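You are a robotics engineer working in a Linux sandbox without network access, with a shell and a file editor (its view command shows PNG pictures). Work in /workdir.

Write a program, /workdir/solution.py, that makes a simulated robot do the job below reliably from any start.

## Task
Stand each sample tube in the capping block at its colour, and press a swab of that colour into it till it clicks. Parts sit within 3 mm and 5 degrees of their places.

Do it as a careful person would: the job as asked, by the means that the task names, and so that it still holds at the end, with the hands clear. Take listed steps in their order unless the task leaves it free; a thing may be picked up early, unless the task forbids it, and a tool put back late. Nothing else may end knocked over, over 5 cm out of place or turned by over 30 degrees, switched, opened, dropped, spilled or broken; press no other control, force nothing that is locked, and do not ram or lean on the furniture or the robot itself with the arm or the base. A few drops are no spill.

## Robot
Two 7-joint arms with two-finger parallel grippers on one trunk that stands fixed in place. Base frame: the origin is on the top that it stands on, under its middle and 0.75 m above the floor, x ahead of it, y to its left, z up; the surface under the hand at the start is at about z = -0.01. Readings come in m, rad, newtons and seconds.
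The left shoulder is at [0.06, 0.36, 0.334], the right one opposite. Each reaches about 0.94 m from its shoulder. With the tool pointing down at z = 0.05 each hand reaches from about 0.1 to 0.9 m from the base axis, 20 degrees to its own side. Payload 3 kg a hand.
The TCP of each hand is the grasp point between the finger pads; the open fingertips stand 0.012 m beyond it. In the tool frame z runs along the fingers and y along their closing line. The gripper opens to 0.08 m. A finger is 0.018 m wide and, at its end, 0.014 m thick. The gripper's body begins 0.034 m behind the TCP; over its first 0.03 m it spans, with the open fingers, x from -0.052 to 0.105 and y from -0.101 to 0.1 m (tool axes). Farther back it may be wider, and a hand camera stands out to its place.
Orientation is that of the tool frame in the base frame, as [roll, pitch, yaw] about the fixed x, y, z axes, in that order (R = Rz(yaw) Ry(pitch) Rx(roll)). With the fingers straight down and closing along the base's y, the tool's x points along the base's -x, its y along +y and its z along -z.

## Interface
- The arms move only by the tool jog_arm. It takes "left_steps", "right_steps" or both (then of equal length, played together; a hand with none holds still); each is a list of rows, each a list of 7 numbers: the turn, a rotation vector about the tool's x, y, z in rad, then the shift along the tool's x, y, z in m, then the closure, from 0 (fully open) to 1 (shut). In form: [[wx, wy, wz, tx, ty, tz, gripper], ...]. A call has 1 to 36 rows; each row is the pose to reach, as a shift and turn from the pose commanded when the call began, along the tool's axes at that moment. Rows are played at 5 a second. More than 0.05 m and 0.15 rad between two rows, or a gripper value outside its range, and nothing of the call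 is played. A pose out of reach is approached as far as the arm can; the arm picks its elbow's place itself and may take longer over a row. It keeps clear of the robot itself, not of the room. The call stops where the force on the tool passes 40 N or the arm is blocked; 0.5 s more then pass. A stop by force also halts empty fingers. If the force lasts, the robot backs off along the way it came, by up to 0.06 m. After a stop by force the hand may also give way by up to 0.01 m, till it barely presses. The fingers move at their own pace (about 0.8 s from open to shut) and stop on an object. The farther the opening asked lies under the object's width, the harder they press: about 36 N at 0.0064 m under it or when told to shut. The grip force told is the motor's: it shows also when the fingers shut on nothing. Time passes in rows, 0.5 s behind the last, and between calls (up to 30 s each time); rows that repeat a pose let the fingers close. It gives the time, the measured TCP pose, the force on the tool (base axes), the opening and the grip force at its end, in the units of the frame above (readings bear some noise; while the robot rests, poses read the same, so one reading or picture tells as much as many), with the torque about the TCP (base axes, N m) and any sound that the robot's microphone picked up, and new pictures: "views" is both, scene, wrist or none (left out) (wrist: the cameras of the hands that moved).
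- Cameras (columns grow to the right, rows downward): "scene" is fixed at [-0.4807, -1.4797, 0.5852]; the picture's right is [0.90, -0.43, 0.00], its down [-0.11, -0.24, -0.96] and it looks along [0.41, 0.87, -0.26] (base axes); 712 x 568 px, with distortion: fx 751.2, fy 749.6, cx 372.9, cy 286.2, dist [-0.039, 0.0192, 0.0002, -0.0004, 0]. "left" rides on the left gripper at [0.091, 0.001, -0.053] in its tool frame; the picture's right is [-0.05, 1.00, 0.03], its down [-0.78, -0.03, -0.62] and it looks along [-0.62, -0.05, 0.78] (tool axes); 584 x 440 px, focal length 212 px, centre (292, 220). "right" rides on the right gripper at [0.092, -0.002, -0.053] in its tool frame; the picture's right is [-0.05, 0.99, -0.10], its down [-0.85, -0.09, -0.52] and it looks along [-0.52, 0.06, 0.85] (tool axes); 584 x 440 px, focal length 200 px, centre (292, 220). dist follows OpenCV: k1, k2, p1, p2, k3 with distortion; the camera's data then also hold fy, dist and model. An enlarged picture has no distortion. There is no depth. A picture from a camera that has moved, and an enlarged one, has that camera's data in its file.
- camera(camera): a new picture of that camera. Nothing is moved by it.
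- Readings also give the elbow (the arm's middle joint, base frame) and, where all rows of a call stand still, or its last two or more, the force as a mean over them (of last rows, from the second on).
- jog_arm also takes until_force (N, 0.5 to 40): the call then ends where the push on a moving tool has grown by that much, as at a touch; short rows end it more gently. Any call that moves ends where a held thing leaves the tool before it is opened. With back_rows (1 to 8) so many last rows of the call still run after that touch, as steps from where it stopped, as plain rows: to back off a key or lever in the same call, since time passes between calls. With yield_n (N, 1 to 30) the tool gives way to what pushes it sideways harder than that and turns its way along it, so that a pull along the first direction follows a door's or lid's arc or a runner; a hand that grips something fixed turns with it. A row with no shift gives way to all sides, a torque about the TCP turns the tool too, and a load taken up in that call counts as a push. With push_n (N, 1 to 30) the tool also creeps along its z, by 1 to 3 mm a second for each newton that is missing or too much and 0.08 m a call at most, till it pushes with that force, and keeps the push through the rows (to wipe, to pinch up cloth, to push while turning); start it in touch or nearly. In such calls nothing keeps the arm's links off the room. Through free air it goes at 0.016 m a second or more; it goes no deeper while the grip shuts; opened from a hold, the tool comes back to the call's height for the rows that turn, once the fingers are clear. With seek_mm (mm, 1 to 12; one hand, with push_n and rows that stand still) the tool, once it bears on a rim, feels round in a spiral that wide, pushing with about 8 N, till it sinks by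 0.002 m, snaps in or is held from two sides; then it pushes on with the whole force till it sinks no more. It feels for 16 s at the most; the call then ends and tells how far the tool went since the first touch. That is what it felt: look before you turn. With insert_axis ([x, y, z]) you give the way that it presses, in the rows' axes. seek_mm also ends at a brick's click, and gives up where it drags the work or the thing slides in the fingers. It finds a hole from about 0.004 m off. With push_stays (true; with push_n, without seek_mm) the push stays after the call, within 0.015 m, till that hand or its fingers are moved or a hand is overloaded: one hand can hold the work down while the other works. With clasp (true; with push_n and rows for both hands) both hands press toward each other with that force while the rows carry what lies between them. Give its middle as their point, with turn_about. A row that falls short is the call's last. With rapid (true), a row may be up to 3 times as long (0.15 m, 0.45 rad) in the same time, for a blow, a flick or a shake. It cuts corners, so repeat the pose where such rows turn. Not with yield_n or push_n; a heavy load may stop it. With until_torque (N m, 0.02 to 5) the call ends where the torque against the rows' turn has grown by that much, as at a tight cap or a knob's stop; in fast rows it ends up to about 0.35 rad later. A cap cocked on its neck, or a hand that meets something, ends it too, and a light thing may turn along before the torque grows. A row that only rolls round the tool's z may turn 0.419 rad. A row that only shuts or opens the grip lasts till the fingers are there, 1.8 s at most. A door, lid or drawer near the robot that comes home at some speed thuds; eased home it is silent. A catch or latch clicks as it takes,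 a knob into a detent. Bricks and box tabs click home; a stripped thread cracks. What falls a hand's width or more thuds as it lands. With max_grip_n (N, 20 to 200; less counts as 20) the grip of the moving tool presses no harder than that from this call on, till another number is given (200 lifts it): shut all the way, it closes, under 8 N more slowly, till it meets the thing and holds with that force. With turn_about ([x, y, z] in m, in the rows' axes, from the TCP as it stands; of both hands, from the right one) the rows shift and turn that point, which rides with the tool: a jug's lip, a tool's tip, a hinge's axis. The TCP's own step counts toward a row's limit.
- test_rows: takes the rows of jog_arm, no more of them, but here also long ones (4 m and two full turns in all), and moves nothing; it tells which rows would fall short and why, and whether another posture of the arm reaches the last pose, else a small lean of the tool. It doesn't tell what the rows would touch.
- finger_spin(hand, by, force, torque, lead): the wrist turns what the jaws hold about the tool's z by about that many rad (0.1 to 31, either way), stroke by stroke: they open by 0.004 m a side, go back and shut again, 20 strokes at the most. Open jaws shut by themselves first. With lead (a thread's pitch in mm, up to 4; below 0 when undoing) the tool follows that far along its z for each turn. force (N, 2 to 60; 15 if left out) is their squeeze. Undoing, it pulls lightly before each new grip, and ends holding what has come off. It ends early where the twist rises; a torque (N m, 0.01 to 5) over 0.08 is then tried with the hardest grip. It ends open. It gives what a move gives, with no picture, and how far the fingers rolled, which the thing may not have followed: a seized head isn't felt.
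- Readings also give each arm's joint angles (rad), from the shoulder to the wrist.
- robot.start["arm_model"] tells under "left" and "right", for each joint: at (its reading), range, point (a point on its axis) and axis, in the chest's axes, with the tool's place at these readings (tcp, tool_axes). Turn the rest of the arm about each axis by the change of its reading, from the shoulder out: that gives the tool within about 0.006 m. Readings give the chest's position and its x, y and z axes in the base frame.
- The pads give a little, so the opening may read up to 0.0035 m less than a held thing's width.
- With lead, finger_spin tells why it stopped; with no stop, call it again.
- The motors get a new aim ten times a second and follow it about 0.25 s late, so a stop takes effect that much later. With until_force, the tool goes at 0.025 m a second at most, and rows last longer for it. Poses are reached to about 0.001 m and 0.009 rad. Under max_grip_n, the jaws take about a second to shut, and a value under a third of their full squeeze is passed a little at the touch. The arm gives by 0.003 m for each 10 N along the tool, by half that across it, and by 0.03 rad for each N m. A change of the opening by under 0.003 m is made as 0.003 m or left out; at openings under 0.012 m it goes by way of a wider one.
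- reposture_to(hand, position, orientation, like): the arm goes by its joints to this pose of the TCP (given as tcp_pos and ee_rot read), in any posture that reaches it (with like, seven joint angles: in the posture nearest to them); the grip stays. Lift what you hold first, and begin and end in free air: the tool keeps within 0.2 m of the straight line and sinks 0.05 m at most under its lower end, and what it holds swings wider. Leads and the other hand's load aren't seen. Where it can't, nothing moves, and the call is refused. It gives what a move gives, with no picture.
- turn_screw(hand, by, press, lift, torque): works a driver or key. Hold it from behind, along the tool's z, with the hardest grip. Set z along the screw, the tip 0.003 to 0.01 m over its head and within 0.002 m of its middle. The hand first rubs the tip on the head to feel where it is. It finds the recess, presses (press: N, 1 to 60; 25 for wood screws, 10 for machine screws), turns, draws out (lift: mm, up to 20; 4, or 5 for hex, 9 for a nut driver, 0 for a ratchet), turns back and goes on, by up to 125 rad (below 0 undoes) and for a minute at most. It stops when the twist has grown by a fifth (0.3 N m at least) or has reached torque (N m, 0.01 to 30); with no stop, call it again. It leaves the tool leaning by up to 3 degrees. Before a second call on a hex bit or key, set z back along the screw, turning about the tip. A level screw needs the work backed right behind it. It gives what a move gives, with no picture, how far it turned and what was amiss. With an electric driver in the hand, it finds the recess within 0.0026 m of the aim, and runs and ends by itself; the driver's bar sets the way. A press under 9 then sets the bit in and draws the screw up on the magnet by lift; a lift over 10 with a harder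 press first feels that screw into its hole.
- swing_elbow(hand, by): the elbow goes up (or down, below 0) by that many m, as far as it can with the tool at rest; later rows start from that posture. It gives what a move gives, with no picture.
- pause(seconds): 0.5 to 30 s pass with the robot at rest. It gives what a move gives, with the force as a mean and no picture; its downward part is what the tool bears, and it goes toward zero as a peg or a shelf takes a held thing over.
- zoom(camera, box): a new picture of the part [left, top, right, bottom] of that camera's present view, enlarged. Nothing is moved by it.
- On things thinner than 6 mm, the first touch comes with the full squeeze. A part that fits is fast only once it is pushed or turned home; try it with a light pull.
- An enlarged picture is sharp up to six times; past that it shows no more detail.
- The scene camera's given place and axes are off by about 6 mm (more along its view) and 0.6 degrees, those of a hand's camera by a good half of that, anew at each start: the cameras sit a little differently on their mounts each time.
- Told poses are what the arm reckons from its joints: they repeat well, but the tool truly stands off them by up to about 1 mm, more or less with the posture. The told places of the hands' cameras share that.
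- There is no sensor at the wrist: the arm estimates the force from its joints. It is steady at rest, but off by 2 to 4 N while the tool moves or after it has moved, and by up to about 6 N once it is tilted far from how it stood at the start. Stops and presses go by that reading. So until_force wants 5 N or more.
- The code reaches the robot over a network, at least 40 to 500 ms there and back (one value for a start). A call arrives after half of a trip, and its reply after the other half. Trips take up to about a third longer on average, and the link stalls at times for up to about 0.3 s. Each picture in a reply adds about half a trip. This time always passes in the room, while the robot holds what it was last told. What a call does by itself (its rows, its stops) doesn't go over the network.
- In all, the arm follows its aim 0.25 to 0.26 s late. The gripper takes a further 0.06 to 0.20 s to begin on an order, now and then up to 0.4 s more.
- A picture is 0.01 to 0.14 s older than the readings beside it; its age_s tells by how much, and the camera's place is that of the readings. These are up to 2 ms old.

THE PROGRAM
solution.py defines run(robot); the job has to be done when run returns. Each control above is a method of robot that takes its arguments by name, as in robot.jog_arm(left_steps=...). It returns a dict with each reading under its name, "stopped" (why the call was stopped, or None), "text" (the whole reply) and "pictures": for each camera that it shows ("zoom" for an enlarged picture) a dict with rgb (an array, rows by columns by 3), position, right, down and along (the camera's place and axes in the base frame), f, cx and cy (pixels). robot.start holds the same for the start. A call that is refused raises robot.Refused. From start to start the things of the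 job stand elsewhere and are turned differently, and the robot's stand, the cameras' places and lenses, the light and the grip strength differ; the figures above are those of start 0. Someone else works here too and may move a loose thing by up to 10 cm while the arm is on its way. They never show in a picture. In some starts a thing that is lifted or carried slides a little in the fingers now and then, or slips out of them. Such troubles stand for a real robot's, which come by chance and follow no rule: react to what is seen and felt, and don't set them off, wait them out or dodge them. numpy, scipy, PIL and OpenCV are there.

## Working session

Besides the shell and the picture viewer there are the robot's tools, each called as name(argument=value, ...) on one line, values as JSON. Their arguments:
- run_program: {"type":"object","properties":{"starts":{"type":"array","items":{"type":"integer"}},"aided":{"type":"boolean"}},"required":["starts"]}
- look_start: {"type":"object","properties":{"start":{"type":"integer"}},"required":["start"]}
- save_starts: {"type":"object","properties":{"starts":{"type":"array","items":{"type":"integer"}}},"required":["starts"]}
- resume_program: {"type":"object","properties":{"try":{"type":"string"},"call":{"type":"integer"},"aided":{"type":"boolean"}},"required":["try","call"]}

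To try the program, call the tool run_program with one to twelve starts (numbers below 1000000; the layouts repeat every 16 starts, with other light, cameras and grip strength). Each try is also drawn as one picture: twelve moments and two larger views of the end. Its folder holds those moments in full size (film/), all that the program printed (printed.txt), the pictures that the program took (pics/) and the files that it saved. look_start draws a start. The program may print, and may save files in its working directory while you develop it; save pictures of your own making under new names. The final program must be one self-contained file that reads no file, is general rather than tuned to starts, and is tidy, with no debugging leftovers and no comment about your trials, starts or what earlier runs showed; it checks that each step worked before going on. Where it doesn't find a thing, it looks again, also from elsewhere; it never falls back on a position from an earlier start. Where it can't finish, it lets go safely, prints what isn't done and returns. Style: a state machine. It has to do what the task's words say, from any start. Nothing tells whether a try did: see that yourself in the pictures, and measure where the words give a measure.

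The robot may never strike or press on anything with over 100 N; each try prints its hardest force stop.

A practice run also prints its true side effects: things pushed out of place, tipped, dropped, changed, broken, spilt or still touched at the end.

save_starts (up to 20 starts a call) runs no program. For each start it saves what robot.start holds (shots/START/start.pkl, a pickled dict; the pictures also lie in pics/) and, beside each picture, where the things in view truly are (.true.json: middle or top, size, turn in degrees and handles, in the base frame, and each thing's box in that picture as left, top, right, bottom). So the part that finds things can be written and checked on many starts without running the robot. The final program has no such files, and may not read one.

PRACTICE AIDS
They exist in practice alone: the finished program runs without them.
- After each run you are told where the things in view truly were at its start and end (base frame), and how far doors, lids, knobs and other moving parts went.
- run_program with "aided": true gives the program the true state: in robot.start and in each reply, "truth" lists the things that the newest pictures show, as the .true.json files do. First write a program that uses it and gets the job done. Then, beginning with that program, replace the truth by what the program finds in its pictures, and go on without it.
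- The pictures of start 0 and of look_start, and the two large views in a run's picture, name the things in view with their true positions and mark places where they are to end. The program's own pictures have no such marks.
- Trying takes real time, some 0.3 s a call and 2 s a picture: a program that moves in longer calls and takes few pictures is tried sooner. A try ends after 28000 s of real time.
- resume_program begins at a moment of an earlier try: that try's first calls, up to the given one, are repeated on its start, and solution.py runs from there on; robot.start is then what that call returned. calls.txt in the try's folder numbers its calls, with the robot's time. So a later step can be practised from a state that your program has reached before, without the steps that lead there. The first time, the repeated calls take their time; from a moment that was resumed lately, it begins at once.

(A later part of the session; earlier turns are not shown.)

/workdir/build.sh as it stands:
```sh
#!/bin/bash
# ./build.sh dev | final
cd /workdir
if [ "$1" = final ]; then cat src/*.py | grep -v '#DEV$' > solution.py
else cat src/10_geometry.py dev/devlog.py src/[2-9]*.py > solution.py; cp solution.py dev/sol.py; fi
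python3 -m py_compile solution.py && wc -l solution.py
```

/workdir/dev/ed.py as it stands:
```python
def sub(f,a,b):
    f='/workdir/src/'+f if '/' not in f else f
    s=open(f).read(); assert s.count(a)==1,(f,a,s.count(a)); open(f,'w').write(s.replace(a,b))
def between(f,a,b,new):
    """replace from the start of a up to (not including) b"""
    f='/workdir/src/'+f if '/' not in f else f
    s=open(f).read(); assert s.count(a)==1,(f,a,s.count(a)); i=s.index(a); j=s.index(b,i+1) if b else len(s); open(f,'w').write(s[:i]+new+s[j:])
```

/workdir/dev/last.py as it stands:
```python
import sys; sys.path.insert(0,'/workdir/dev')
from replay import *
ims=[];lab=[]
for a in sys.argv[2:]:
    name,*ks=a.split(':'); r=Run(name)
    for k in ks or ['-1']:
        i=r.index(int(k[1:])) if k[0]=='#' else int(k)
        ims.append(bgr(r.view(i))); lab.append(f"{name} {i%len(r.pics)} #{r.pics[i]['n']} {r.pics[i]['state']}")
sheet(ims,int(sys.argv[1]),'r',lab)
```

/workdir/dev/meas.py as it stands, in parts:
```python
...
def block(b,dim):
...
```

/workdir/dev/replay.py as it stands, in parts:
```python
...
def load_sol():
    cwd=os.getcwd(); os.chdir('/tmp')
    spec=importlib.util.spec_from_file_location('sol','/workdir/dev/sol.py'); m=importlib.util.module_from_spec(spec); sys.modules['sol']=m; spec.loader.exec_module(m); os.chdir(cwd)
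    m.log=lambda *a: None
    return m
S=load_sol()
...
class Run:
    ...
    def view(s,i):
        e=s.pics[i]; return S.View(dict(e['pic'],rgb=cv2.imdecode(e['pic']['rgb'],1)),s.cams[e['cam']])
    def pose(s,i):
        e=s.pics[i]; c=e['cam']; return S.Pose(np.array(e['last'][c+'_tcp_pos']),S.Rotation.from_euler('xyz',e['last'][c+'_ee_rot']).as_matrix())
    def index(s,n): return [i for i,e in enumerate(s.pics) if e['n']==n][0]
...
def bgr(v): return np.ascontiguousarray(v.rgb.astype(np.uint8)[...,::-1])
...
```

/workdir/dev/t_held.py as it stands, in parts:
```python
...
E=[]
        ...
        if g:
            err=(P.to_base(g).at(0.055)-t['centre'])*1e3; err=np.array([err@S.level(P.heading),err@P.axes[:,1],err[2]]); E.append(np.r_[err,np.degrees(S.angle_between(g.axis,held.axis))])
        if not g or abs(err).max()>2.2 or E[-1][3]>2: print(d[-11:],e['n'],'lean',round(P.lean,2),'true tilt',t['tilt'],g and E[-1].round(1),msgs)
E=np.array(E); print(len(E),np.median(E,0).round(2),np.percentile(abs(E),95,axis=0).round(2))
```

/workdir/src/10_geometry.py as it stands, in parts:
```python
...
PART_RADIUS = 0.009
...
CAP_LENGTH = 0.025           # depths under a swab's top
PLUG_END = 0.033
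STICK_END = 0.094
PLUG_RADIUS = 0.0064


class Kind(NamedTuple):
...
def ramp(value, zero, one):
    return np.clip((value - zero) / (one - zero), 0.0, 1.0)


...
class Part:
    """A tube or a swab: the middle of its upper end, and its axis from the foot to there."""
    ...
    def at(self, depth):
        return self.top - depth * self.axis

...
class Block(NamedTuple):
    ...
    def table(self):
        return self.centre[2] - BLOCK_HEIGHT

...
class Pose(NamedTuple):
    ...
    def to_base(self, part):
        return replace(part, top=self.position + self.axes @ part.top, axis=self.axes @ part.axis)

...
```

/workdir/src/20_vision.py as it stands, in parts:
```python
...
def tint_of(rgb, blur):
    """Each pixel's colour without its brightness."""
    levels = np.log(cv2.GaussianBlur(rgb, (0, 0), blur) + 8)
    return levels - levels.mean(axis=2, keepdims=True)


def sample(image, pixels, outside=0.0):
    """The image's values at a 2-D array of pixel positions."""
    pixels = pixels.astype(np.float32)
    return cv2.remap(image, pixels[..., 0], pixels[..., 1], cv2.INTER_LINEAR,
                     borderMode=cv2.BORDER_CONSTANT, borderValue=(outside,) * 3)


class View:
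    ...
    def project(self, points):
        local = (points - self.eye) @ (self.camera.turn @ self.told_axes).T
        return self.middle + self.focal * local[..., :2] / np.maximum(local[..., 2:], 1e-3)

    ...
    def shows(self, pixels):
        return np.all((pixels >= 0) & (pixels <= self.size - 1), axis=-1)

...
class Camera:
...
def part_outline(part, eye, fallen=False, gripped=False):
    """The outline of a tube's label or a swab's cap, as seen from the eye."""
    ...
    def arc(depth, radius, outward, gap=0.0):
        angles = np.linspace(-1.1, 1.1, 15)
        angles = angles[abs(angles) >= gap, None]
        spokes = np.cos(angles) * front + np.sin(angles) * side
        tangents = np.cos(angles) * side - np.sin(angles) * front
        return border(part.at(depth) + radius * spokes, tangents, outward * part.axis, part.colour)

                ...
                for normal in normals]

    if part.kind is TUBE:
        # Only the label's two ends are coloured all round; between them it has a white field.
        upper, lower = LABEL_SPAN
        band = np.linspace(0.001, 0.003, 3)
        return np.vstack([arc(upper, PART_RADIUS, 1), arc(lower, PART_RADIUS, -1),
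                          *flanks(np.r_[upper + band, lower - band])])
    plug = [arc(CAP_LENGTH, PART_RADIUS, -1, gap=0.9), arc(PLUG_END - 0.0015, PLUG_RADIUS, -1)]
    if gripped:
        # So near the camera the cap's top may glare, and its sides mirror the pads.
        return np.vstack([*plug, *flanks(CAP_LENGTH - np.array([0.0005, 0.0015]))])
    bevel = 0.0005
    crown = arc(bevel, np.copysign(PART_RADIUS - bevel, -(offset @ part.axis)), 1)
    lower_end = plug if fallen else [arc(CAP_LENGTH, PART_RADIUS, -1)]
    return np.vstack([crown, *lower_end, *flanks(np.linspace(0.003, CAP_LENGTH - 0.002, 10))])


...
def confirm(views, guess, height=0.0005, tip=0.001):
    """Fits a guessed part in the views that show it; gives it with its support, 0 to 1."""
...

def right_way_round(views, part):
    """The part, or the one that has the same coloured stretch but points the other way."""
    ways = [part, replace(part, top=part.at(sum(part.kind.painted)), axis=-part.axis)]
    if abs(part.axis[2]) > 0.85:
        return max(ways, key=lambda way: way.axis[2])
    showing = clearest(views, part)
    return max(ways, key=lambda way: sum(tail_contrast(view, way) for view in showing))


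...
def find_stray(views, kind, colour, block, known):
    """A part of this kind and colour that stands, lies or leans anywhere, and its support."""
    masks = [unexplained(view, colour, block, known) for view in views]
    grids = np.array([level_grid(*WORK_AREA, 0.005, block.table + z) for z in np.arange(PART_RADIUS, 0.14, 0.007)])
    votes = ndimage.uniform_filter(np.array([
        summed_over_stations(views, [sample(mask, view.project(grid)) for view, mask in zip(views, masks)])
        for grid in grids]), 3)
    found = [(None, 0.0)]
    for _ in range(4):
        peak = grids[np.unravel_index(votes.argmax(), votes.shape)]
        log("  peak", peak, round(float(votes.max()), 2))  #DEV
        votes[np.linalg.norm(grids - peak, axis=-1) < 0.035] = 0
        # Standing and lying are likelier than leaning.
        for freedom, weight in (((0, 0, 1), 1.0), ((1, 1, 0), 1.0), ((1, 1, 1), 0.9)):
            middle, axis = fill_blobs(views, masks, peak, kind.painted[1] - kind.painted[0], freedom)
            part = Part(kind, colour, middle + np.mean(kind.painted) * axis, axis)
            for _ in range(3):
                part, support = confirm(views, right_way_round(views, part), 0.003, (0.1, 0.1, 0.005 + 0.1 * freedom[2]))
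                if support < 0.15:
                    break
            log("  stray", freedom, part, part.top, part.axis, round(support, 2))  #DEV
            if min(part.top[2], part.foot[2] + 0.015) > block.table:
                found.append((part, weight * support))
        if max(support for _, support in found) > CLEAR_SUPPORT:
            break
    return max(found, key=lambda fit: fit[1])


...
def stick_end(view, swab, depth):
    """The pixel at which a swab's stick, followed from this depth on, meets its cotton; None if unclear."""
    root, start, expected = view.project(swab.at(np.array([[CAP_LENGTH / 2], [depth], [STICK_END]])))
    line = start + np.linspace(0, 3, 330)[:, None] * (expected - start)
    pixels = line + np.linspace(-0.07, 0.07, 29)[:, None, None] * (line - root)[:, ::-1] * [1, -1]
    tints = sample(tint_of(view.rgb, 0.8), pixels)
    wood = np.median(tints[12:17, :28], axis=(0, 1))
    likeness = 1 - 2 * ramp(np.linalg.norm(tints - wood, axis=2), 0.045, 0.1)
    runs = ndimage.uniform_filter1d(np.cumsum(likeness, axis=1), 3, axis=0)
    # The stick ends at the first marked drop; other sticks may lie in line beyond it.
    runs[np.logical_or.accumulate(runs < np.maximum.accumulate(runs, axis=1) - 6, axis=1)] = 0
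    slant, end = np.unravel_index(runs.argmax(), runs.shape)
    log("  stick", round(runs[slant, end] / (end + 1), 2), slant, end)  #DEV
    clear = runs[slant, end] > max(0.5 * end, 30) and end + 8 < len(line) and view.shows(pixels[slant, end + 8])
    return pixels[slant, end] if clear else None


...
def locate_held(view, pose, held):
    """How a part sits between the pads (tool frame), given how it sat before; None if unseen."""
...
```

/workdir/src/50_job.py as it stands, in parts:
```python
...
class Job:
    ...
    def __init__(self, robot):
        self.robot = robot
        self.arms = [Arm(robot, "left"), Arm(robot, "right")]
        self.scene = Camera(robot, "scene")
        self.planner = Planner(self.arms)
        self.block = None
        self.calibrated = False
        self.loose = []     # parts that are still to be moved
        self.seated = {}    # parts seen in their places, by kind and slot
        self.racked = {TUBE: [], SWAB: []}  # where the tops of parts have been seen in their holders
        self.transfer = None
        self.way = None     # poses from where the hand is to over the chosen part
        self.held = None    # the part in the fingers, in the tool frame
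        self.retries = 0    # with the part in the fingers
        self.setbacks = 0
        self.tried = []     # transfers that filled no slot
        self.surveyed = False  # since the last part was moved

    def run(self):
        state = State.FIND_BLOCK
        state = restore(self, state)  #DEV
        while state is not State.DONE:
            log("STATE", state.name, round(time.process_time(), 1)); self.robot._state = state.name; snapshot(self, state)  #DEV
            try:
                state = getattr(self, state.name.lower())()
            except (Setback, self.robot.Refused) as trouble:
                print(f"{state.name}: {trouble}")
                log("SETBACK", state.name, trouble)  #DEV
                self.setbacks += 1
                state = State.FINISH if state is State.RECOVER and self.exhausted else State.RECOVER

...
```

View /workdir/pics/r.png

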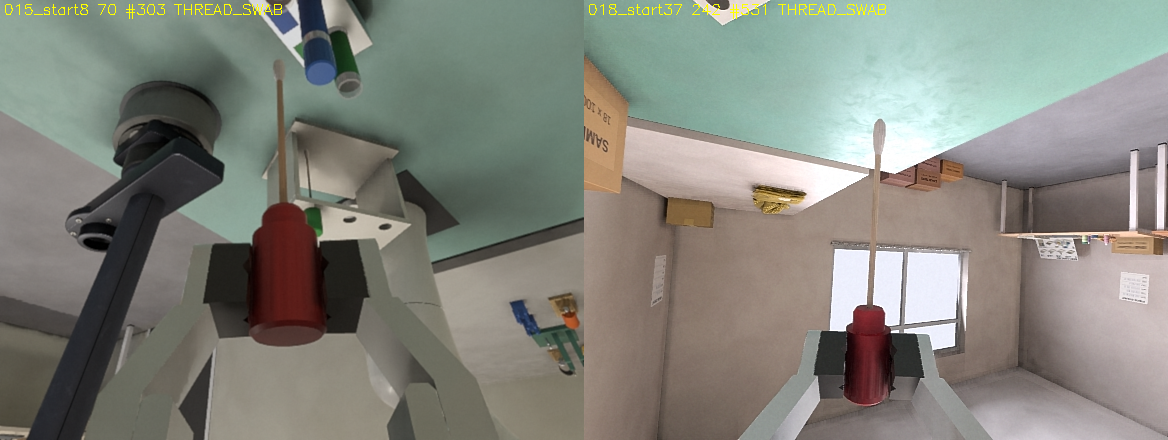

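```bash
cd /workdir && cat > /tmp/d1.py <<'E'
import sys; sys.path.insert(0,'/workdir/dev')
from replay import *
K=dict(tube=S.TUBE,swab=S.SWAB); un=lambda p: S.Part(K[p[0]],p[1],np.array(p[2]),np.array(p[3]))
ims=[]
for name,n in (('015_start8',303),('018_start37',531),('018_start37',534)):
    r=Run(name); sn=[s for s in r.L['extra']['snaps'] if s['n']<n][-1]
    i=r.index(n); P=r.pose(i); v=r.view(i); held=un(sn['held'])
    h=S.locate_held(v,P,held)
    print(name,n,held.top,held.axis,h.top,h.axis)
    im=bgr(v); k=3; im=cv2.resize(im,None,fx=k,fy=k,interpolation=cv2.INTER_CUBIC)
    for part,col in ((held,(0,255,255)),(h,(255,255,0))):
        o=S.part_outline(P.to_base(part),v.eye,gripped=True)
        for p in v.project(np.r_[o[:,:3],P.to_base(part).at(np.array([[S.STICK_END],[0.11]]))]): cv2.circle(im,tuple(((p+.5)*k).astype(int)),2,col,-1)
    c=(v.project(P.to_base(held).at(0.04))*k).astype(int)
    ims.append(im[max(c[1]-520,0):max(c[1]-520,0)+800,c[0]-200:c[0]+200])
    swab=P.to_base(h)
    offset = v.eye - swab.top
    height, distance = offset @ swab.axis, np.linalg.norm(np.cross(swab.axis, offset))
    hidden = (S.PLUG_END + height) * distance / max(distance - S.PLUG_RADIUS, 1e-3) - height
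    depth=max(hidden,S.PLUG_END)+0.003
    root, start, expected = v.project(swab.at(np.array([[S.CAP_LENGTH / 2], [depth], [S.STICK_END]])))
    line = start + np.linspace(0, 3, 330)[:, None] * (expected - start)
    pixels = line + np.linspace(-0.07, 0.07, 29)[:, None, None] * (line - root)[:, ::-1] * [1, -1]
    tints = S.sample(S.tint_of(v.rgb, 0.8), pixels)
    wood = np.median(tints[12:17, :28], axis=(0, 1))
    print(wood); print(np.linalg.norm(tints - wood, axis=2)[15,:135:3].round(3))
    print(tints[15,[10,50,90,100,105,115,120]])
cv2.imwrite('/workdir/pics/r.png',np.hstack(ims))
E
python3 /tmp/d1.py
```

```text
015_start8 303 [-0.0013 -0.     -0.0099] [-0.1401 -0.     -0.9901] [-0.0012 -0.0002 -0.0089] [-0.14    0.     -0.9901]
[ 0.2414  0.0243 -0.2658]
[0.001 0.007 0.006 0.008 0.003 0.004 0.    0.005 0.003 0.003 0.005 0.004 0.007 0.008 0.006 0.005 0.008 0.006 0.005 0.006 0.011 0.014 0.022 0.03  0.027 0.026 0.03  0.028 0.03  0.036 0.048 0.056 0.055
 0.058 0.062 0.061 0.063 0.065 0.195 0.256 0.253 0.252 0.254 0.248 0.248]
[[ 0.2447  0.0264 -0.2711]
 [ 0.2469  0.0209 -0.2677]
 [ 0.2056  0.0292 -0.2348]
 [ 0.1987  0.0285 -0.2271]
 [ 0.1973  0.0269 -0.2242]
 [ 0.0829  0.0108 -0.0937]
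 [ 0.0672  0.0148 -0.082 ]]
018_start37 531 [-0.0149  0.     -0.0009] [-0.7948  0.     -0.6069] [-0.011   0.0004 -0.0027] [-0.4957 -0.0001 -0.8685]
[ 0.1039 -0.0126 -0.0914]
[0.005 0.014 0.022 0.024 0.011 0.007 0.026 0.034 0.057 0.052 0.04  0.031 0.044 0.058 0.07  0.031 0.014 0.032 0.046 0.038 0.037 0.037 0.038 0.032 0.035 0.033 0.022 0.027 0.025 0.024 0.02  0.016 0.012
 0.015 0.017 0.01  0.018 0.019 0.016 0.015 0.016 0.019 0.012 0.121 0.142]
[[ 0.0891 -0.0124 -0.0767]
 [ 0.1185 -0.0065 -0.112 ]
 [ 0.1163 -0.0096 -0.1067]
 [ 0.1081 -0.0035 -0.1047]
 [ 0.1085 -0.0089 -0.0996]
 [ 0.1109 -0.0068 -0.1041]
 [ 0.1111 -0.0066 -0.1045]]
018_start37 534 [-0.0125  0.0004 -0.0019] [-0.6532 -0.0001 -0.7572] [-0.013   0.0003 -0.0024] [-0.6532 -0.0002 -0.7571]
[ 0.156  -0.009  -0.1475]
[0.013 0.011 0.005 0.004 0.005 0.004 0.002 0.004 0.006 0.006 0.01  0.009 0.01  0.01  0.008 0.008 0.01  0.007 0.004 0.011 0.008 0.01  0.005 0.018 0.018 0.031 0.101 0.116 0.109 0.095 0.109 0.128 0.138
 0.149 0.142 0.156 0.174 0.185 0.18  0.19  0.196 0.199 0.197 0.159 0.139]
[[ 0.155  -0.0073 -0.1477]
 [ 0.15   -0.0046 -0.1455]
 [ 0.0749  0.0004 -0.0753]
 [ 0.0408  0.0173 -0.0581]
 [ 0.0371  0.012  -0.0491]
 [ 0.0126  0.0295 -0.0421]
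 [ 0.0032  0.0265 -0.0297]]
```

View /workdir/pics/r.png

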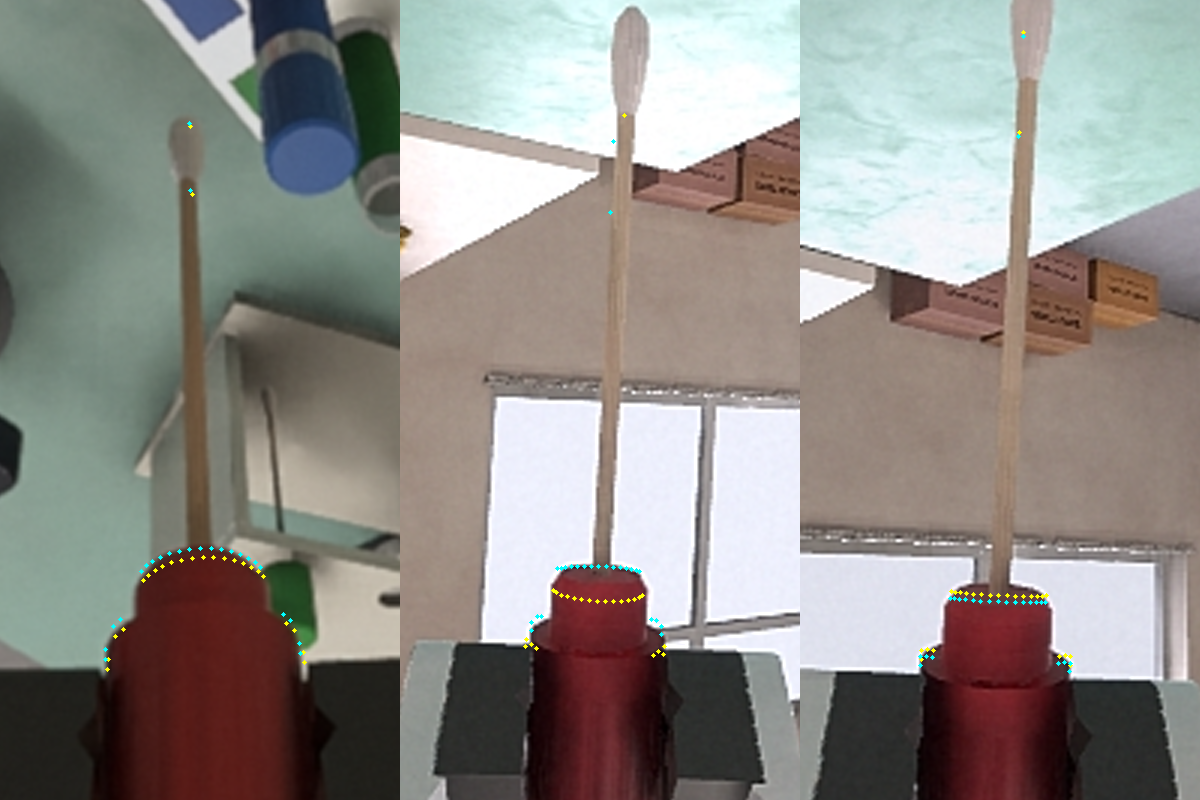

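```bash
cd /workdir && python3 - <<'E'
import sys; sys.path.insert(0,'dev')
from ed import *
sub('src/20_vision.py','''    plug = [arc(CAP_LENGTH, PART_RADIUS, -1, gap=0.9), arc(PLUG_END - 0.0015, PLUG_RADIUS, -1)]
''','''    rims = [(PLUG_END - PLUG_BEVEL, PLUG_RADIUS)] + [(PLUG_END, sign * (PLUG_RADIUS - PLUG_BEVEL)) for sign in (1, -1)]
    lowest = max(rims, key=lambda rim: np.dot(rim, (np.linalg.norm(aside), offset @ part.axis + PLUG_END)))
    plug = [arc(CAP_LENGTH, PART_RADIUS, -1, gap=0.9), arc(*lowest, -1)]
''')
sub('src/10_geometry.py','PLUG_RADIUS = 0.0064\n','PLUG_RADIUS = 0.0064\nPLUG_BEVEL = 0.0015\n')
sub('src/20_vision.py','''    likeness = 1 - 2 * ramp(np.linalg.norm(tints - wood, axis=2), 0.045, 0.1)
''','''    likeness = 1 - 2 * ramp(np.linalg.norm(tints - wood, axis=2) - 0.12 * np.linalg.norm(wood), 0.03, 0.08)
''')
E
./build.sh dev && cat >> dev/t_held.py <<'E'
LE=np.array(LE)
for lo,hi in ((-1,-0.3),(-0.3,-0.1),(-0.1,0.1),(0.1,0.3),(0.3,0.6),(0.6,2)):
    m=(LE>lo)&(LE<=hi)
    if m.any(): print(lo,hi,m.sum(),np.median(E[m],0).round(2),abs(E[m]).max(0).round(2))
E
sed -i 's/^E=\[\]/E=[]; LE=[]/; s/E.append(np.r_\[err/LE.append(P.lean); E.append(np.r_[err/' dev/t_held.py && python3 dev/t_held.py 015 016 017 018
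```

```text
1919 solution.py
018_start37 534 lean 0.72 true tilt 11 [ 4.   0.6 -1.7  3.9] ['0.74', '1.0 12 124']
018_start37 856 lean 0.0 true tilt 47 [-55.2  -5.8   5.4  45.4] ['0.17', '0.74', '0.99 28 137']
018_start37 859 lean 0.01 true tilt 48 [-51.3  -6.5   1.6  33.6] ['0.13', '0.57', '1.0 28 127']
018_start37 862 lean 0.01 true tilt 48 [-54.8  -5.5   3.8  43. ] ['0.17', '0.65', '0.99 28 135']
018_start37 923 lean -0.42 true tilt 22 None ['0.78', '0.85 9 252']
018_start37 1026 lean 0.9 true tilt 3 [-2.9  0.4 -0.8  0.3] ['0.57', '1.0 16 107']
162 [-0.49  0.02  0.03  0.47] [1.45 0.82 1.65 0.98]
-1 -0.3 9 [-0.73 -0.13  0.43  0.89] [1.13 0.64 1.71 1.08]
-0.3 -0.1 33 [-0.68  0.23  0.44  0.77] [2.09 1.03 1.87 1.01]
-0.1 0.1 92 [-0.38  0.04 -0.12  0.46] [55.23  6.5   5.39 45.44]
0.1 0.3 18 [-0.39 -0.14  0.12  0.45] [1.02 0.77 1.29 0.65]
0.3 0.6 5 [-0.95 -0.11  0.6   0.24] [1.15 0.64 0.96 0.26]
0.6 2 5 [-1.79  0.37 -0.83  0.13] [4.   0.64 1.7  3.87]
```

```bash
cd /workdir && python3 dev/last.py 3 '018_start37:#534' '018_start37:#856' '018_start37:#923'
```

```text
(no output)
```

View /workdir/pics/r.png

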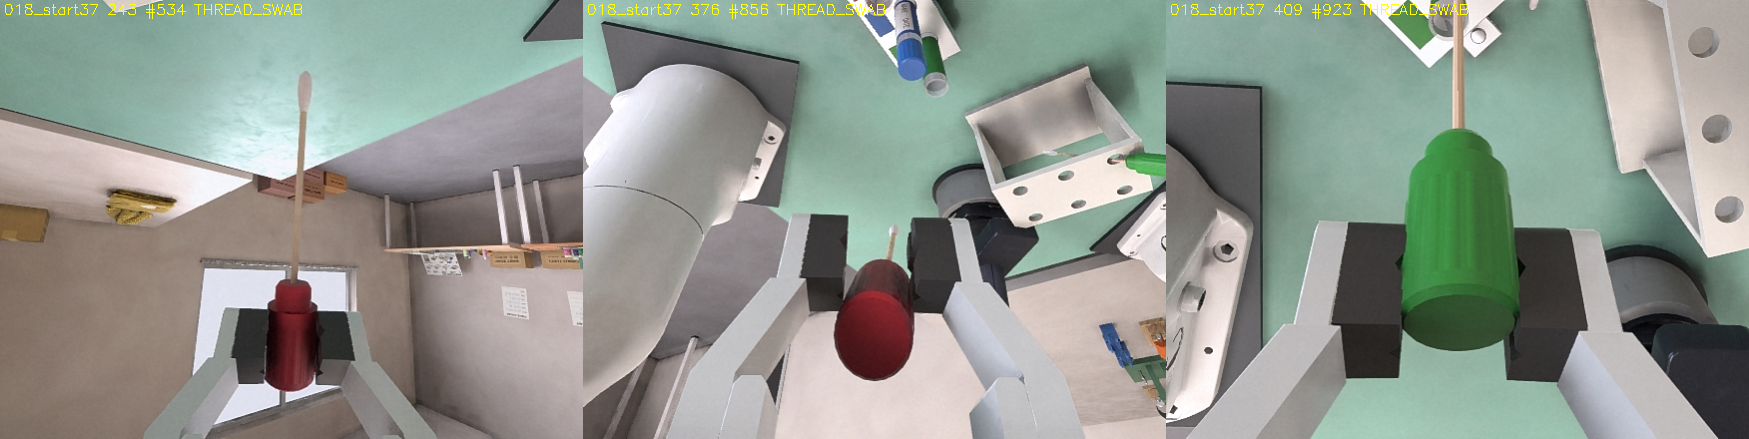

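```bash
cd /workdir && python3 - <<'E'
import sys; sys.path.insert(0,'dev')
from ed import *
sub('src/20_vision.py','''    clear = runs[slant, end] > max(0.5 * end, 30) and end + 8 < len(line) and view.shows(pixels[slant, end + 8])
    return pixels[slant, end] if clear else None
''','''    inside = 0 < slant < len(pixels) - 1 and end + 8 < len(line) and view.shows(pixels[slant, end + 8])
    return pixels[slant, end] if inside and runs[slant, end] > max(0.5 * end, 30) else None
''')
sub('src/50_job.py','''            except (Setback, self.robot.Refused) as trouble:
                print(f"{state.name}: {trouble}")''','''            except (Setback, self.robot.Refused, ValueError) as trouble:  # a fit that breaks down is a ValueError
                if isinstance(trouble, ValueError): import traceback; print("VALUEERROR", traceback.format_exc())  #DEV
                print(f"{state.name}: {trouble}")''')
E
./build.sh dev && python3 dev/t_held.py 018 && grep -n "STATE SURVEY\|SETBACK" runs/018_start33*/log.txt | head -40; sed -n 1,60p dev/t_stray.py
```

```text
1920 solution.py
018_start37 534 lean 0.72 true tilt 11 [ 4.   0.6 -1.7  3.9] ['0.74', '1.0 12 124']
018_start37 856 lean 0.0 true tilt 47 None ['0.17', '0.74', '0.99 28 137']
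018_start37 859 lean 0.01 true tilt 48 None ['0.13', '0.57', '1.0 28 127']
018_start37 862 lean 0.01 true tilt 48 None ['0.17', '0.65', '0.99 28 135']
018_start37 923 lean -0.42 true tilt 22 None ['0.78', '0.85 9 252']
018_start37 1026 lean 0.9 true tilt 3 [-2.9  0.4 -0.8  0.3] ['0.57', '1.0 16 107']
35 [-0.59  0.31 -0.44  0.46] [2.35 0.73 0.99 0.93]
-1 -0.3 2 [-0.2   0.64 -0.26  0.97] [0.79 0.64 0.65 1.08]
-0.3 -0.1 6 [0.24 0.51 0.11 0.61] [0.59 1.03 0.44 0.87]
-0.1 0.1 16 [-0.63  0.28 -0.57  0.46] [1.3  0.72 1.08 0.68]
0.1 0.3 3 [-0.58  0.02  0.06  0.46] [0.83 0.77 0.18 0.65]
0.3 0.6 3 [-1.11  0.26 -0.1   0.24] [1.15 0.64 0.66 0.24]
0.6 2 5 [-1.79  0.37 -0.83  0.13] [4.   0.64 1.7  3.87]
50:STATE SURVEY 3.2
131:SETBACK CARRY test drop
133:STATE SURVEY 19.8
298:SETBACK CARRY test drop
300:STATE SURVEY 45.2
507:SETBACK CARRY test drop
509:STATE SURVEY 68.9
641:SETBACK CARRY test drop
644:STATE SURVEY 82.6
809:SETBACK CARRY test drop
811:STATE SURVEY 99.3
988:SETBACK CARRY test drop
990:STATE SURVEY 119.2
1042:SETBACK APPROACH the blue swab is not where it was
1045:STATE SURVEY 129.5
1098:SETBACK APPROACH the blue swab is not where it was
1101:STATE SURVEY 140.2
1155:SETBACK APPROACH the blue swab is not where it was
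1158:STATE SURVEY 150.1
1249:STATE SURVEY 160.3
"""t_stray.py RUNPREFIX [-v]: replays the later surveys"""
import sys,glob,time; sys.path.insert(0,'/workdir/dev')
from replay import *
from multiprocessing import Pool
cv2.setNumThreads(1)
K=dict(tube=S.TUBE,swab=S.SWAB); un=lambda p: S.Part(K[p[0]],p[1],np.array(p[2]),np.array(p[3]))
V='-v' in sys.argv
def one(a):
    name,n0,n1=a; r=Run(name); sn=[s for s in r.L['extra']['snaps'] if s['n']==n0 and s['state']=='SURVEY'][0]
    msgs=[]; S.log=lambda *a: msgs.append(' '.join(map(str,a))) if V and a[0][0]==' ' else None
    ids=[i for i,e in enumerate(r.pics) if n0<e['n']<=n1]
    f0={c:r.L['start']['pictures'][c]['f'] for c in ('left','right')}
    views=[(i,r.view(i)) for i in ids]; stations=list(dict.fromkeys(v.station for _,v in views))
    close=[v for k,(i,v) in enumerate(views) if k and views[k-1][1].station==v.station]
    class R: truth=[t for i in ids for t in (r.pics[i]['truth'] or [])]
    out=[]
    for ns in sorted({4,len(stations)}):
        j=S.Job.__new__(S.Job); j.block=r.block; j.seated={(K[k],s):un(p) for k,s,p in sn['seated']}; j.racked={K[k]:[np.array(t) for t in v] for k,v in sn['racked'].items()}; j.loose=[]
        t=time.process_time(); ok=j.take_stock([v for v in close if v.station in stations[:ns]])
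        odd=[p for p in j.loose if p.fallen or abs(p.top[2]-j.block.table-p.kind.racked_top)>0.003]
        out.append(f"{name} #{n0} st{ns} {ok} n={len(j.loose)+len(j.seated)} {time.process_time()-t:.0f}s "+'; '.join(f"{p} {p.top.round(3)} {S.err(R,p)}" for p in odd)); out+=msgs; msgs.clear()
    return '\n'.join(out)
jobs=[]
for a in sys.argv[1:]:
  if a[0]=='-': continue
  pre,_,only=a.partition(':')
  for d in sorted(glob.glob(f'/workdir/runs/{pre}')+glob.glob(f'/workdir/runs/{pre}_*')):
    sn=pickle.load(open(d+'/log.pkl','rb'))['extra']['snaps']
    ep=[(d.split('/')[-1],a['n'],b['n']) for a,b in zip(sn,sn[1:]) if a['state']=='SURVEY']
    jobs+=[e for e in ep[0 if only else 1:] if not only or e[1]==int(only)]
with Pool(4) as p:
    for o in p.imap(one,jobs): print(o)
```

```bash
cd /workdir && python3 - <<'E'
import sys; sys.path.insert(0,'dev')
from ed import *
sub('src/50_job.py','''            except (Setback, self.robot.Refused, ValueError) as trouble:  # a fit that breaks down is a ValueError
''','''            except self.troubles as trouble:
''')
sub('src/50_job.py','''            except (Setback, self.robot.Refused) as trouble:
                print(f"The {arm''','''            except self.troubles as trouble:
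                print(f"The {arm''')
sub('src/50_job.py','''        self.robot = robot
        self.arms = [''','''        self.robot = robot
        self.troubles = (Setback, robot.Refused, ValueError)  # the last from a fit that breaks down
        self.arms = [''')
E
./build.sh dev && OMP_NUM_THREADS=1 python3 dev/t_stray.py 018_start33
```

```text
1921 solution.py
018_start33 #102 st4 True n=12 7s 
018_start33 #200 st4 True n=12 11s blue tube [ 0.14  -0.149  0.122] ERR [-0.2  0.2 -1.4] tilt 0.4/0
018_start33 #321 st4 True n=12 7s 
018_start33 #407 st4 True n=12 7s 
018_start33 #510 st4 True n=12 14s green swab [0.389 0.252 0.004] ERR [-0.6 -0.2  0.3] tilt 90.6/90
018_start33 #619 st4 True n=12 20s blue swab [0.232 0.3   0.099] ERR [ -3.1 -68.1  35.9] tilt 119.5/59
018_start33 #619 st5 True n=12 20s blue swab [0.232 0.3   0.099] ERR [ -3.1 -68.1  35.9] tilt 119.5/59
018_start33 #662 st4 True n=12 14s blue swab [0.231 0.3   0.099] ERR [ -2.2 -68.5  35.7] tilt 119.0/59
018_start33 #706 st4 True n=12 19s blue swab [0.232 0.3   0.099] ERR [ -3.3 -68.3  35.8] tilt 119.1/59
018_start33 #751 st4 True n=12 14s blue swab [0.232 0.287 0.116] ERR [ -6.5 -23.9 -27.8] tilt 11.6/59
018_start33 #751 st5 True n=12 14s blue swab [0.232 0.287 0.116] ERR [ -6.5 -23.9 -27.8] tilt 11.6/59
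018_start33 #814 st4 True n=12 13s blue swab [0.232 0.3   0.099] ERR [ -3.  -68.5  36. ] tilt 119.1/59
```

```bash
cd /workdir && python3 - <<'E'
import sys; sys.path.insert(0,'dev')
from ed import *
sub('src/20_vision.py','''def right_way_round(views, part):''','''def right_way_round(views, part, table):''')
sub('src/20_vision.py','''    if abs(part.axis[2]) > 0.85:
        return max''','''    # It leans head down only where that end lies on the table.
    aloft = min(way.top[2] for way in ways) > table + 0.03
    if abs(part.axis[2]) > (0.25 if aloft else 0.85):
        return max''')
sub('src/20_vision.py','''                part, support = confirm(views, right_way_round(views, part), 0.003, (0.1, 0.1, 0.005 + 0.1 * freedom[2]))
''','''                part = right_way_round(views, part, block.table)
                part, support = confirm(views, part, 0.003, (0.1, 0.1, 0.005 + 0.1 * freedom[2]))
''')
E
./build.sh dev && OMP_NUM_THREADS=1 python3 dev/t_stray.py 018_start33 018_start37 | cut -c1-250
```

```text
1924 solution.py
018_start33 #102 st4 True n=12 7s 
018_start33 #200 st4 True n=12 10s blue tube [ 0.14  -0.149  0.122] ERR [-0.2  0.2 -1.4] tilt 0.4/0
018_start33 #321 st4 True n=12 6s 
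018_start33 #407 st4 True n=12 7s 
018_start33 #510 st4 True n=12 14s green swab [0.389 0.252 0.004] ERR [-0.6 -0.2  0.3] tilt 90.6/90
018_start33 #619 st4 True n=12 14s blue swab [0.231 0.273 0.118] ERR [0.4 0.3 0.2] tilt 59.9/59
018_start33 #619 st5 True n=12 14s blue swab [0.231 0.273 0.118] ERR [0.4 0.3 0.2] tilt 59.9/59
018_start33 #662 st4 True n=12 14s blue swab [0.231 0.273 0.118] ERR [-0.   0.2  0.1] tilt 59.7/59
018_start33 #706 st4 True n=12 14s blue swab [0.231 0.273 0.118] ERR [-0.2  0.   0.1] tilt 59.2/59
018_start33 #751 st4 True n=12 14s blue swab [0.231 0.273 0.118] ERR [ 0.   0.3 -0.2] tilt 59.6/59
018_start33 #751 st5 True n=12 14s blue swab [0.231 0.273 0.118] ERR [ 0.   0.3 -0.2] tilt 59.6/59
018_start33 #814 st4 True n=12 13s blue swab [0.231 0.273 0.118] ERR [-0.1  0.2  0.7] tilt 59.8/59
018_start37 #104 st4 True n=12 8s 
018_start37 #189 st4 True n=12 7s 
018_start37 #271 st4 False n=11 27s red tube [0.306 0.217 0.131] ERR [-0.3  0.1  0. ] tilt 0.1/0
018_start37 #271 st10 True n=12 20s red tube [0.306 0.217 0.131] ERR [-0.4  0.  -0. ] tilt 0.1/0
018_start37 #408 st4 True n=12 13s red swab [0.271 0.288 0.002] ERR [ 1.4 -0.8  0.2] tilt 134.5/136
018_start37 #408 st10 True n=12 20s red swab [0.272 0.288 0.002] ERR [ 0.9 -1.2  0.9] tilt 135.1/136
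018_start37 #565 st4 True n=12 7s 
018_start37 #664 st4 True n=12 8s 
018_start37 #760 st4 False n=12 49s red swab [0.316 0.074 0.118] ERR [-0.2 -0.5  0.7] tilt 61.2/61
018_start37 #760 st5 False n=12 34s red swab [0.316 0.073 0.118] ERR [-0.4 -0.7  0.7] tilt 61.3/61
018_start37 #806 st4 True n=12 16s red swab [0.316 0.073 0.118] ERR [-0.8 -0.8  1.8] tilt 62.8/61
018_start37 #874 st4 True n=12 22s red swab [0.33  0.082 0.005] ERR [ 0.6 -0.2  0.1] tilt 88.9/90; green swab [ 0.218 -0.06   0.121] ERR [-0.2  0.4  1. ] tilt 54.0/52
018_start37 #969 st4 True n=12 21s red swab [0.33  0.082 0.005] ERR [ 0.5 -0.2  0.1] tilt 89.1/90; green swab [0.202 0.148 0.11 ] ERR [ 0.3 -0.5  1.9] tilt 89.2/86
018_start37 #1051 st4 True n=12 14s red swab [0.33  0.082 0.005] ERR [ 0.6 -0.  -0.4] tilt 88.6/90
```

run_program(starts=[33,37,39,40,41,42], aided=true)

```text
start 33: the program ran to its end; ended at 1401 s after 916 calls; force stops 1, the hardest at 58 N; side effects: none; picture: runs/019_start33/film.png
truly, at the start (base frame, m): red sample tube middle [0.159, -0.126, 0.051], turned -12.0 degrees; blue sample tube middle [0.135, -0.163, 0.051], turned -88.0 degrees; green sample tube middle [0.092, -0.135, 0.051], turned -153.0 degrees; red sample tube middle [0.111, -0.2, 0.051], turned 88.0 degrees; blue sample tube middle [0.068, -0.172, 0.051], turned -55.0 degrees; green sample tube middle [0.116, -0.098, 0.051], turned 155.0 degrees; red capped swab middle [0.279, 0.404, 0.067], turned 93.0 degrees; blue capped swab middle [0.229, 0.358, 0.067], turned 174.0 degrees; green capped swab middle [0.227, 0.402, 0.067], turned 103.0 degrees; red capped swab middle [0.283, 0.316, 0.067], turned -93.0 degrees; blue capped swab middle [0.281, 0.36, 0.067], turned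 163.0 degrees; green capped swab middle [0.231, 0.314, 0.067], turned 104.0 degrees; leaflet middle [0.555, 0.153, 0.127], turned -85.0 degrees; taped carton of sample tubes middle [0.568, 0.612, 0.075], turned -88.0 degrees; white swab holder middle [0.255, 0.359, 0.046], turned 93.0 degrees
truly, at the end (base frame, m): red sample tube middle [0.219, 0.232, 0.051], turned -4.0 degrees; blue sample tube middle [0.219, 0.192, 0.051], turned -101.0 degrees; green sample tube middle [0.217, 0.031, 0.051], turned -134.0 degrees; red sample tube middle [0.219, 0.111, 0.051], turned -25.0 degrees; blue sample tube middle [0.219, 0.071, 0.051], turned -24.0 degrees; green sample tube middle [0.219, 0.152, 0.051], turned 142.0 degrees; red capped swab middle [0.219, 0.111, 0.071], turned 19.0 degrees; blue capped swab middle [0.219, 0.071, 0.071], turned -149.0 degrees; green capped swab middle [0.217, 0.031, 0.071], turned 72.0 degrees; red capped swab middle [0.219, 0.232, 0.071], turned -93.0 degrees; blue capped swab middle [0.219, 0.192, 0.071], turned 142.0 degrees; green capped swab middle [0.219, 0.152, 0.071], turned 19.0 degrees
CARRY: test drop
CARRY: test drop
CARRY: test drop
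CARRY: test drop
CARRY: test drop
APPROACH: stopped in row 34 (right hand): the force on the tool passed its limit at 58 N (the readings are from after the stop); the commanded pose is now the measured one
THREAD_SWAB: the green swab has turned in the fingers
CHECK: the green swab is not in its place
THREAD_SWAB: the green swab is not to be seen in the fingers
CARRY: test drop
Done: all tubes stand at their colours, and all swabs have clicked.

start 37: the program ran to its end; ended at 1768 s after 1136 calls; force stops 0; side effects: none; picture: runs/019_start37/film.png
truly, at the start (base frame, m): red sample tube middle [0.54, 0.294, 0.051], turned 81.0 degrees; blue sample tube middle [0.532, 0.346, 0.051], turned 161.0 degrees; green sample tube middle [0.496, 0.288, 0.051], turned -44.0 degrees; red sample tube middle [0.488, 0.339, 0.051], turned -173.0 degrees; blue sample tube middle [0.453, 0.281, 0.051], turned 123.0 degrees; green sample tube middle [0.445, 0.332, 0.051], turned 95.0 degrees; red capped swab middle [0.204, 0.011, 0.067], turned -146.0 degrees; blue capped swab middle [0.269, -0.008, 0.067], turned 152.0 degrees; green capped swab middle [0.233, -0.033, 0.067], turned 48.0 degrees; red capped swab middle [0.277, 0.06, 0.067], turned 0.0 degrees; blue capped swab middle [0.241, 0.035, 0.067], turned 80.0 degrees; green capped swab middle [0.306, 0.016, 0.067], turned 35.0 degrees; leaflet middle [0.57, -0.003, 0.128], turned -140.0 degrees; white tube holder middle [0.492, 0.313, 0.009], turned -171.0 degrees; taped carton of sample tubes middle [0.859, 0.291, 0.075], turned -132.0 degrees; white swab holder middle [0.255, 0.014, 0.046], turned -146.0 degrees
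truly, at the end (base frame, m): red sample tube middle [0.312, 0.207, 0.081], turned -98.0 degrees; blue sample tube middle [0.26, 0.177, 0.051], turned 144.0 degrees; green sample tube middle [0.233, 0.148, 0.051], turned -88.0 degrees; red sample tube middle [0.368, 0.294, 0.051], turned 178.0 degrees; blue sample tube middle [0.342, 0.265, 0.051], turned 153.0 degrees; green sample tube middle [0.315, 0.235, 0.051], turned 105.0 degrees; red capped swab middle [0.307, 0.017, 0.067], turned -124.0 degrees; blue capped swab middle [0.26, 0.177, 0.071], turned 162.0 degrees; green capped swab middle [0.315, 0.235, 0.071], turned 89.0 degrees; red capped swab middle [0.368, 0.293, 0.071], turned 46.0 degrees; blue capped swab middle [0.342, 0.265, 0.071], turned 81.0 degrees; green capped swab middle [0.233, 0.148, 0.071], turned -70.0 degrees
CARRY: test drop
CARRY: test drop
CARRY: test drop
CARRY: test drop
THREAD_SWAB: the red swab has turned in the fingers
CHECK: the red swab is not in its place
APPROACH: the red swab is not where it was
CARRY: test drop
THREAD_SWAB: the green swab met something on its way down
CARRY: test drop
THREAD_SWAB: the red swab met something on its way down
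THREAD_SWAB: the red swab met something on its way down
THREAD_SWAB: the red swab met something on its way down
THREAD_SWAB: the red swab met something on its way down
THREAD_SWAB: the red swab met something on its way down
THREAD_SWAB: the red swab met something on its way down
THREAD_SWAB: the red swab met something on its way down
THREAD_SWAB: the red swab met something on its way down
THREAD_SWAB: the red swab met something on its way down
THREAD_SWAB: the red tube is not to be seen in the block
THREAD_SWAB: the red tube is not to be seen in the block
THREAD_SWAB: the red tube is not to be seen in the block
Not done: red swab in hole 4

start 39: the program ran to its end; ended at 1344 s after 844 calls; force stops 0; side effects: none; picture: runs/019_start39/film.png
truly, at the start (base frame, m): red sample tube middle [0.309, 0.31, 0.05], turned 134.0 degrees; blue sample tube middle [0.257, 0.307, 0.05], turned 128.0 degrees; green sample tube middle [0.312, 0.266, 0.05], turned -82.0 degrees; red sample tube middle [0.262, 0.219, 0.05], turned 117.0 degrees; blue sample tube middle [0.314, 0.222, 0.05], turned 140.0 degrees; green sample tube middle [0.26, 0.263, 0.05], turned 110.0 degrees; red capped swab middle [0.251, -0.244, 0.066], turned -134.0 degrees; blue capped swab middle [0.236, -0.33, 0.066], turned -27.0 degrees; green capped swab middle [0.287, -0.34, 0.066], turned -128.0 degrees; red capped swab middle [0.243, -0.287, 0.066], turned 17.0 degrees; blue capped swab middle [0.294, -0.296, 0.066], turned 124.0 degrees; green capped swab middle [0.302, -0.253, 0.066], turned -176.0 degrees; leaflet middle [0.553, 0.022, 0.127], turned -97.0 degrees; taped carton of sample tubes middle [0.634, 0.443, 0.074], turned -97.0 degrees; white swab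 holder middle [0.269, -0.292, 0.045], turned -100.0 degrees; white tube holder middle [0.286, 0.265, 0.008], turned -87.0 degrees
truly, at the end (base frame, m): red sample tube middle [0.216, 0.091, 0.05], turned 135.0 degrees; blue sample tube middle [0.204, -0.068, 0.05], turned 135.0 degrees; green sample tube middle [0.21, 0.013, 0.05], turned -81.0 degrees; red sample tube middle [0.207, -0.028, 0.05], turned 118.0 degrees; blue sample tube middle [0.213, 0.053, 0.05], turned 139.0 degrees; green sample tube middle [0.202, -0.107, 0.05], turned 108.0 degrees; red capped swab middle [0.231, -0.32, 0.013], turned 61.0 degrees; blue capped swab middle [0.204, -0.068, 0.07], turned -29.0 degrees; green capped swab middle [0.21, 0.013, 0.07], turned -116.0 degrees; red capped swab middle [0.216, 0.091, 0.07], turned 29.0 degrees; blue capped swab middle [0.213, 0.053, 0.07], turned 132.0 degrees; green capped swab middle [0.202, -0.107, 0.07], turned -135.0 degrees
CARRY: test drop
CARRY: test drop
CARRY: test drop
CARRY: test drop
CARRY: test drop
CARRY: test drop
Not done: red swab in hole 4

start 40: the program ran to its end; ended at 1189 s after 674 calls; force stops 0; side effects: none; picture: runs/019_start40/film.png
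truly, at the start (base frame, m): red sample tube middle [0.255, 0.408, 0.055], turned -108.0 degrees; blue sample tube middle [0.205, 0.396, 0.055], turned 10.0 degrees; green sample tube middle [0.266, 0.366, 0.055], turned 62.0 degrees; red sample tube middle [0.225, 0.311, 0.055], turned 143.0 degrees; blue sample tube middle [0.276, 0.323, 0.055], turned 110.0 degrees; green sample tube middle [0.215, 0.353, 0.055], turned 21.0 degrees; red capped swab middle [0.086, -0.226, 0.071], turned -63.0 degrees; blue capped swab middle [0.133, -0.203, 0.071], turned -63.0 degrees; green capped swab middle [0.046, -0.148, 0.071], turned -113.0 degrees; red capped swab middle [0.113, -0.163, 0.071], turned -83.0 degrees; blue capped swab middle [0.066, -0.187, 0.071], turned -63.0 degrees; green capped swab middle [0.093, -0.124, 0.071], turned 18.0 degrees; leaflet middle [0.57, -0.059, 0.131], turned -93.0 degrees; taped carton of sample tubes middle [0.646, 0.531, 0.079], turned -98.0 degrees; white tube holder middle [0.24, 0.36, 0.013], turned -76.0 degrees
truly, at the end (base frame, m): red sample tube middle [0.214, 0.065, 0.055], turned 163.0 degrees; blue sample tube middle [0.211, 0.025, 0.055], turned -40.0 degrees; green sample tube middle [0.217, 0.105, 0.055], turned 43.0 degrees; red sample tube middle [0.224, 0.184, 0.055], turned 144.0 degrees; blue sample tube middle [0.22, 0.145, 0.055], turned 109.0 degrees; green sample tube middle [0.207, -0.014, 0.055], turned 12.0 degrees; red capped swab middle [0.214, 0.065, 0.075], turned 176.0 degrees; blue capped swab middle [0.146, -0.155, 0.015], turned -126.0 degrees; green capped swab middle [0.217, 0.105, 0.075], turned -83.0 degrees; red capped swab middle [0.224, 0.184, 0.075], turned 95.0 degrees; blue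 capped swab middle [0.22, 0.145, 0.075], turned -44.0 degrees; green capped swab middle [0.207, -0.014, 0.075], turned 39.0 degrees
CARRY: test drop
CARRY: test drop
CARRY: test drop
CARRY: test drop
CARRY: test drop
CARRY: test drop
Not done: blue swab in hole 5

start 41: the program ran to its end; ended at 1210 s after 669 calls; force stops 0; side effects: none; picture: runs/019_start41/film.png
truly, at the start (base frame, m): red sample tube middle [0.218, -0.054, 0.048], turned -137.0 degrees; blue sample tube middle [0.204, -0.003, 0.048], turned 49.0 degrees; green sample tube middle [0.119, -0.026, 0.048], turned 109.0 degrees; red sample tube middle [0.175, -0.065, 0.048], turned -67.0 degrees; blue sample tube middle [0.133, -0.077, 0.048], turned 43.0 degrees; green sample tube middle [0.161, -0.015, 0.048], turned 74.0 degrees; red capped swab middle [0.401, 0.134, 0.064], turned 4.0 degrees; blue capped swab middle [0.431, 0.217, 0.064], turned -113.0 degrees; green capped swab middle [0.45, 0.116, 0.064], turned -37.0 degrees; red capped swab middle [0.465, 0.158, 0.064], turned -33.0 degrees; blue capped swab middle [0.416, 0.176, 0.064], turned 20.0 degrees; green capped swab middle [0.48, 0.199, 0.064], turned 157.0 degrees; leaflet middle [0.573, 0.001, 0.125], turned -140.0 degrees; white swab holder middle [0.44, 0.167, 0.043], turned -110.0 degrees; taped carton of sample tubes middle [0.873, 0.252, 0.072], turned -138.0 degrees; white tube holder middle [0.168, -0.04, 0.006], turned -165.0 degrees
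truly, at the end (base frame, m): red sample tube middle [0.241, 0.18, 0.048], turned -127.0 degrees; blue sample tube middle [0.299, 0.237, 0.048], turned 39.0 degrees; green sample tube middle [0.185, 0.125, 0.048], turned 109.0 degrees; red sample tube middle [0.327, 0.265, 0.048], turned -56.0 degrees; blue sample tube middle [0.213, 0.153, 0.048], turned 42.0 degrees; green sample tube middle [0.27, 0.209, 0.048], turned 74.0 degrees; red capped swab middle [0.241, 0.18, 0.068], turned 22.0 degrees; blue capped swab middle [0.213, 0.153, 0.068], turned -92.0 degrees; green capped swab middle [0.185, 0.125, 0.068], turned 26.0 degrees; red capped swab middle [0.327, 0.265, 0.068], turned -43.0 degrees; blue capped swab middle [0.299, 0.237, 0.068], turned 50.0 degrees; green capped swab middle [0.27, 0.209, 0.068], turned 179.0 degrees
CARRY: test drop
CARRY: test drop
CARRY: test drop
CARRY: test drop
CARRY: test drop
CARRY: test drop
Done: all tubes stand at their colours, and all swabs have clicked.

start 42: the program ran to its end; ended at 1375 s after 796 calls; force stops 0; side effects: none; picture: runs/019_start42/film.png
truly, at the start (base frame, m): red sample tube middle [0.471, 0.351, 0.048], turned 122.0 degrees; blue sample tube middle [0.473, 0.419, 0.048], turned -86.0 degrees; green sample tube middle [0.505, 0.378, 0.048], turned -142.0 degrees; red sample tube middle [0.438, 0.392, 0.048], turned 179.0 degrees; blue sample tube middle [0.436, 0.324, 0.048], turned 50.0 degrees; green sample tube middle [0.404, 0.364, 0.048], turned 46.0 degrees; red capped swab middle [0.252, 0.005, 0.064], turned 71.0 degrees; blue capped swab middle [0.292, -0.028, 0.064], turned -31.0 degrees; green capped swab middle [0.31, 0.072, 0.064], turned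 47.0 degrees; red capped swab middle [0.32, 0.005, 0.064], turned -94.0 degrees; blue capped swab middle [0.281, 0.039, 0.064], turned -140.0 degrees; green capped swab middle [0.349, 0.038, 0.064], turned -28.0 degrees; leaflet middle [0.58, 0.042, 0.124], turned -131.0 degrees; white tube holder middle [0.455, 0.371, 0.006], turned -141.0 degrees; white swab holder middle [0.301, 0.022, 0.043], turned -131.0 degrees
truly, at the end (base frame, m): red sample tube middle [0.28, 0.211, 0.048], turned 131.0 degrees; blue sample tube middle [0.252, 0.183, 0.048], turned -174.0 degrees; green sample tube middle [0.225, 0.154, 0.048], turned 168.0 degrees; red sample tube middle [0.363, 0.299, 0.048], turned 160.0 degrees; blue sample tube middle [0.335, 0.27, 0.048], turned 61.0 degrees; green sample tube middle [0.308, 0.241, 0.048], turned 35.0 degrees; red capped swab middle [0.28, 0.211, 0.068], turned 69.0 degrees; blue capped swab middle [0.252, 0.183, 0.068], turned -38.0 degrees; green capped swab middle [0.224, 0.154, 0.068], turned 54.0 degrees; red capped swab middle [0.363, 0.299, 0.068], turned -95.0 degrees; blue capped swab middle [0.335, 0.27, 0.068], turned -131.0 degrees; green capped swab middle [0.308, 0.241, 0.068], turned -19.0 degrees
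CARRY: test drop
CARRY: test drop
CARRY: test drop
CARRY: test drop
CARRY: test drop
CARRY: test drop
Done: all tubes stand at their colours, and all swabs have clicked.
```

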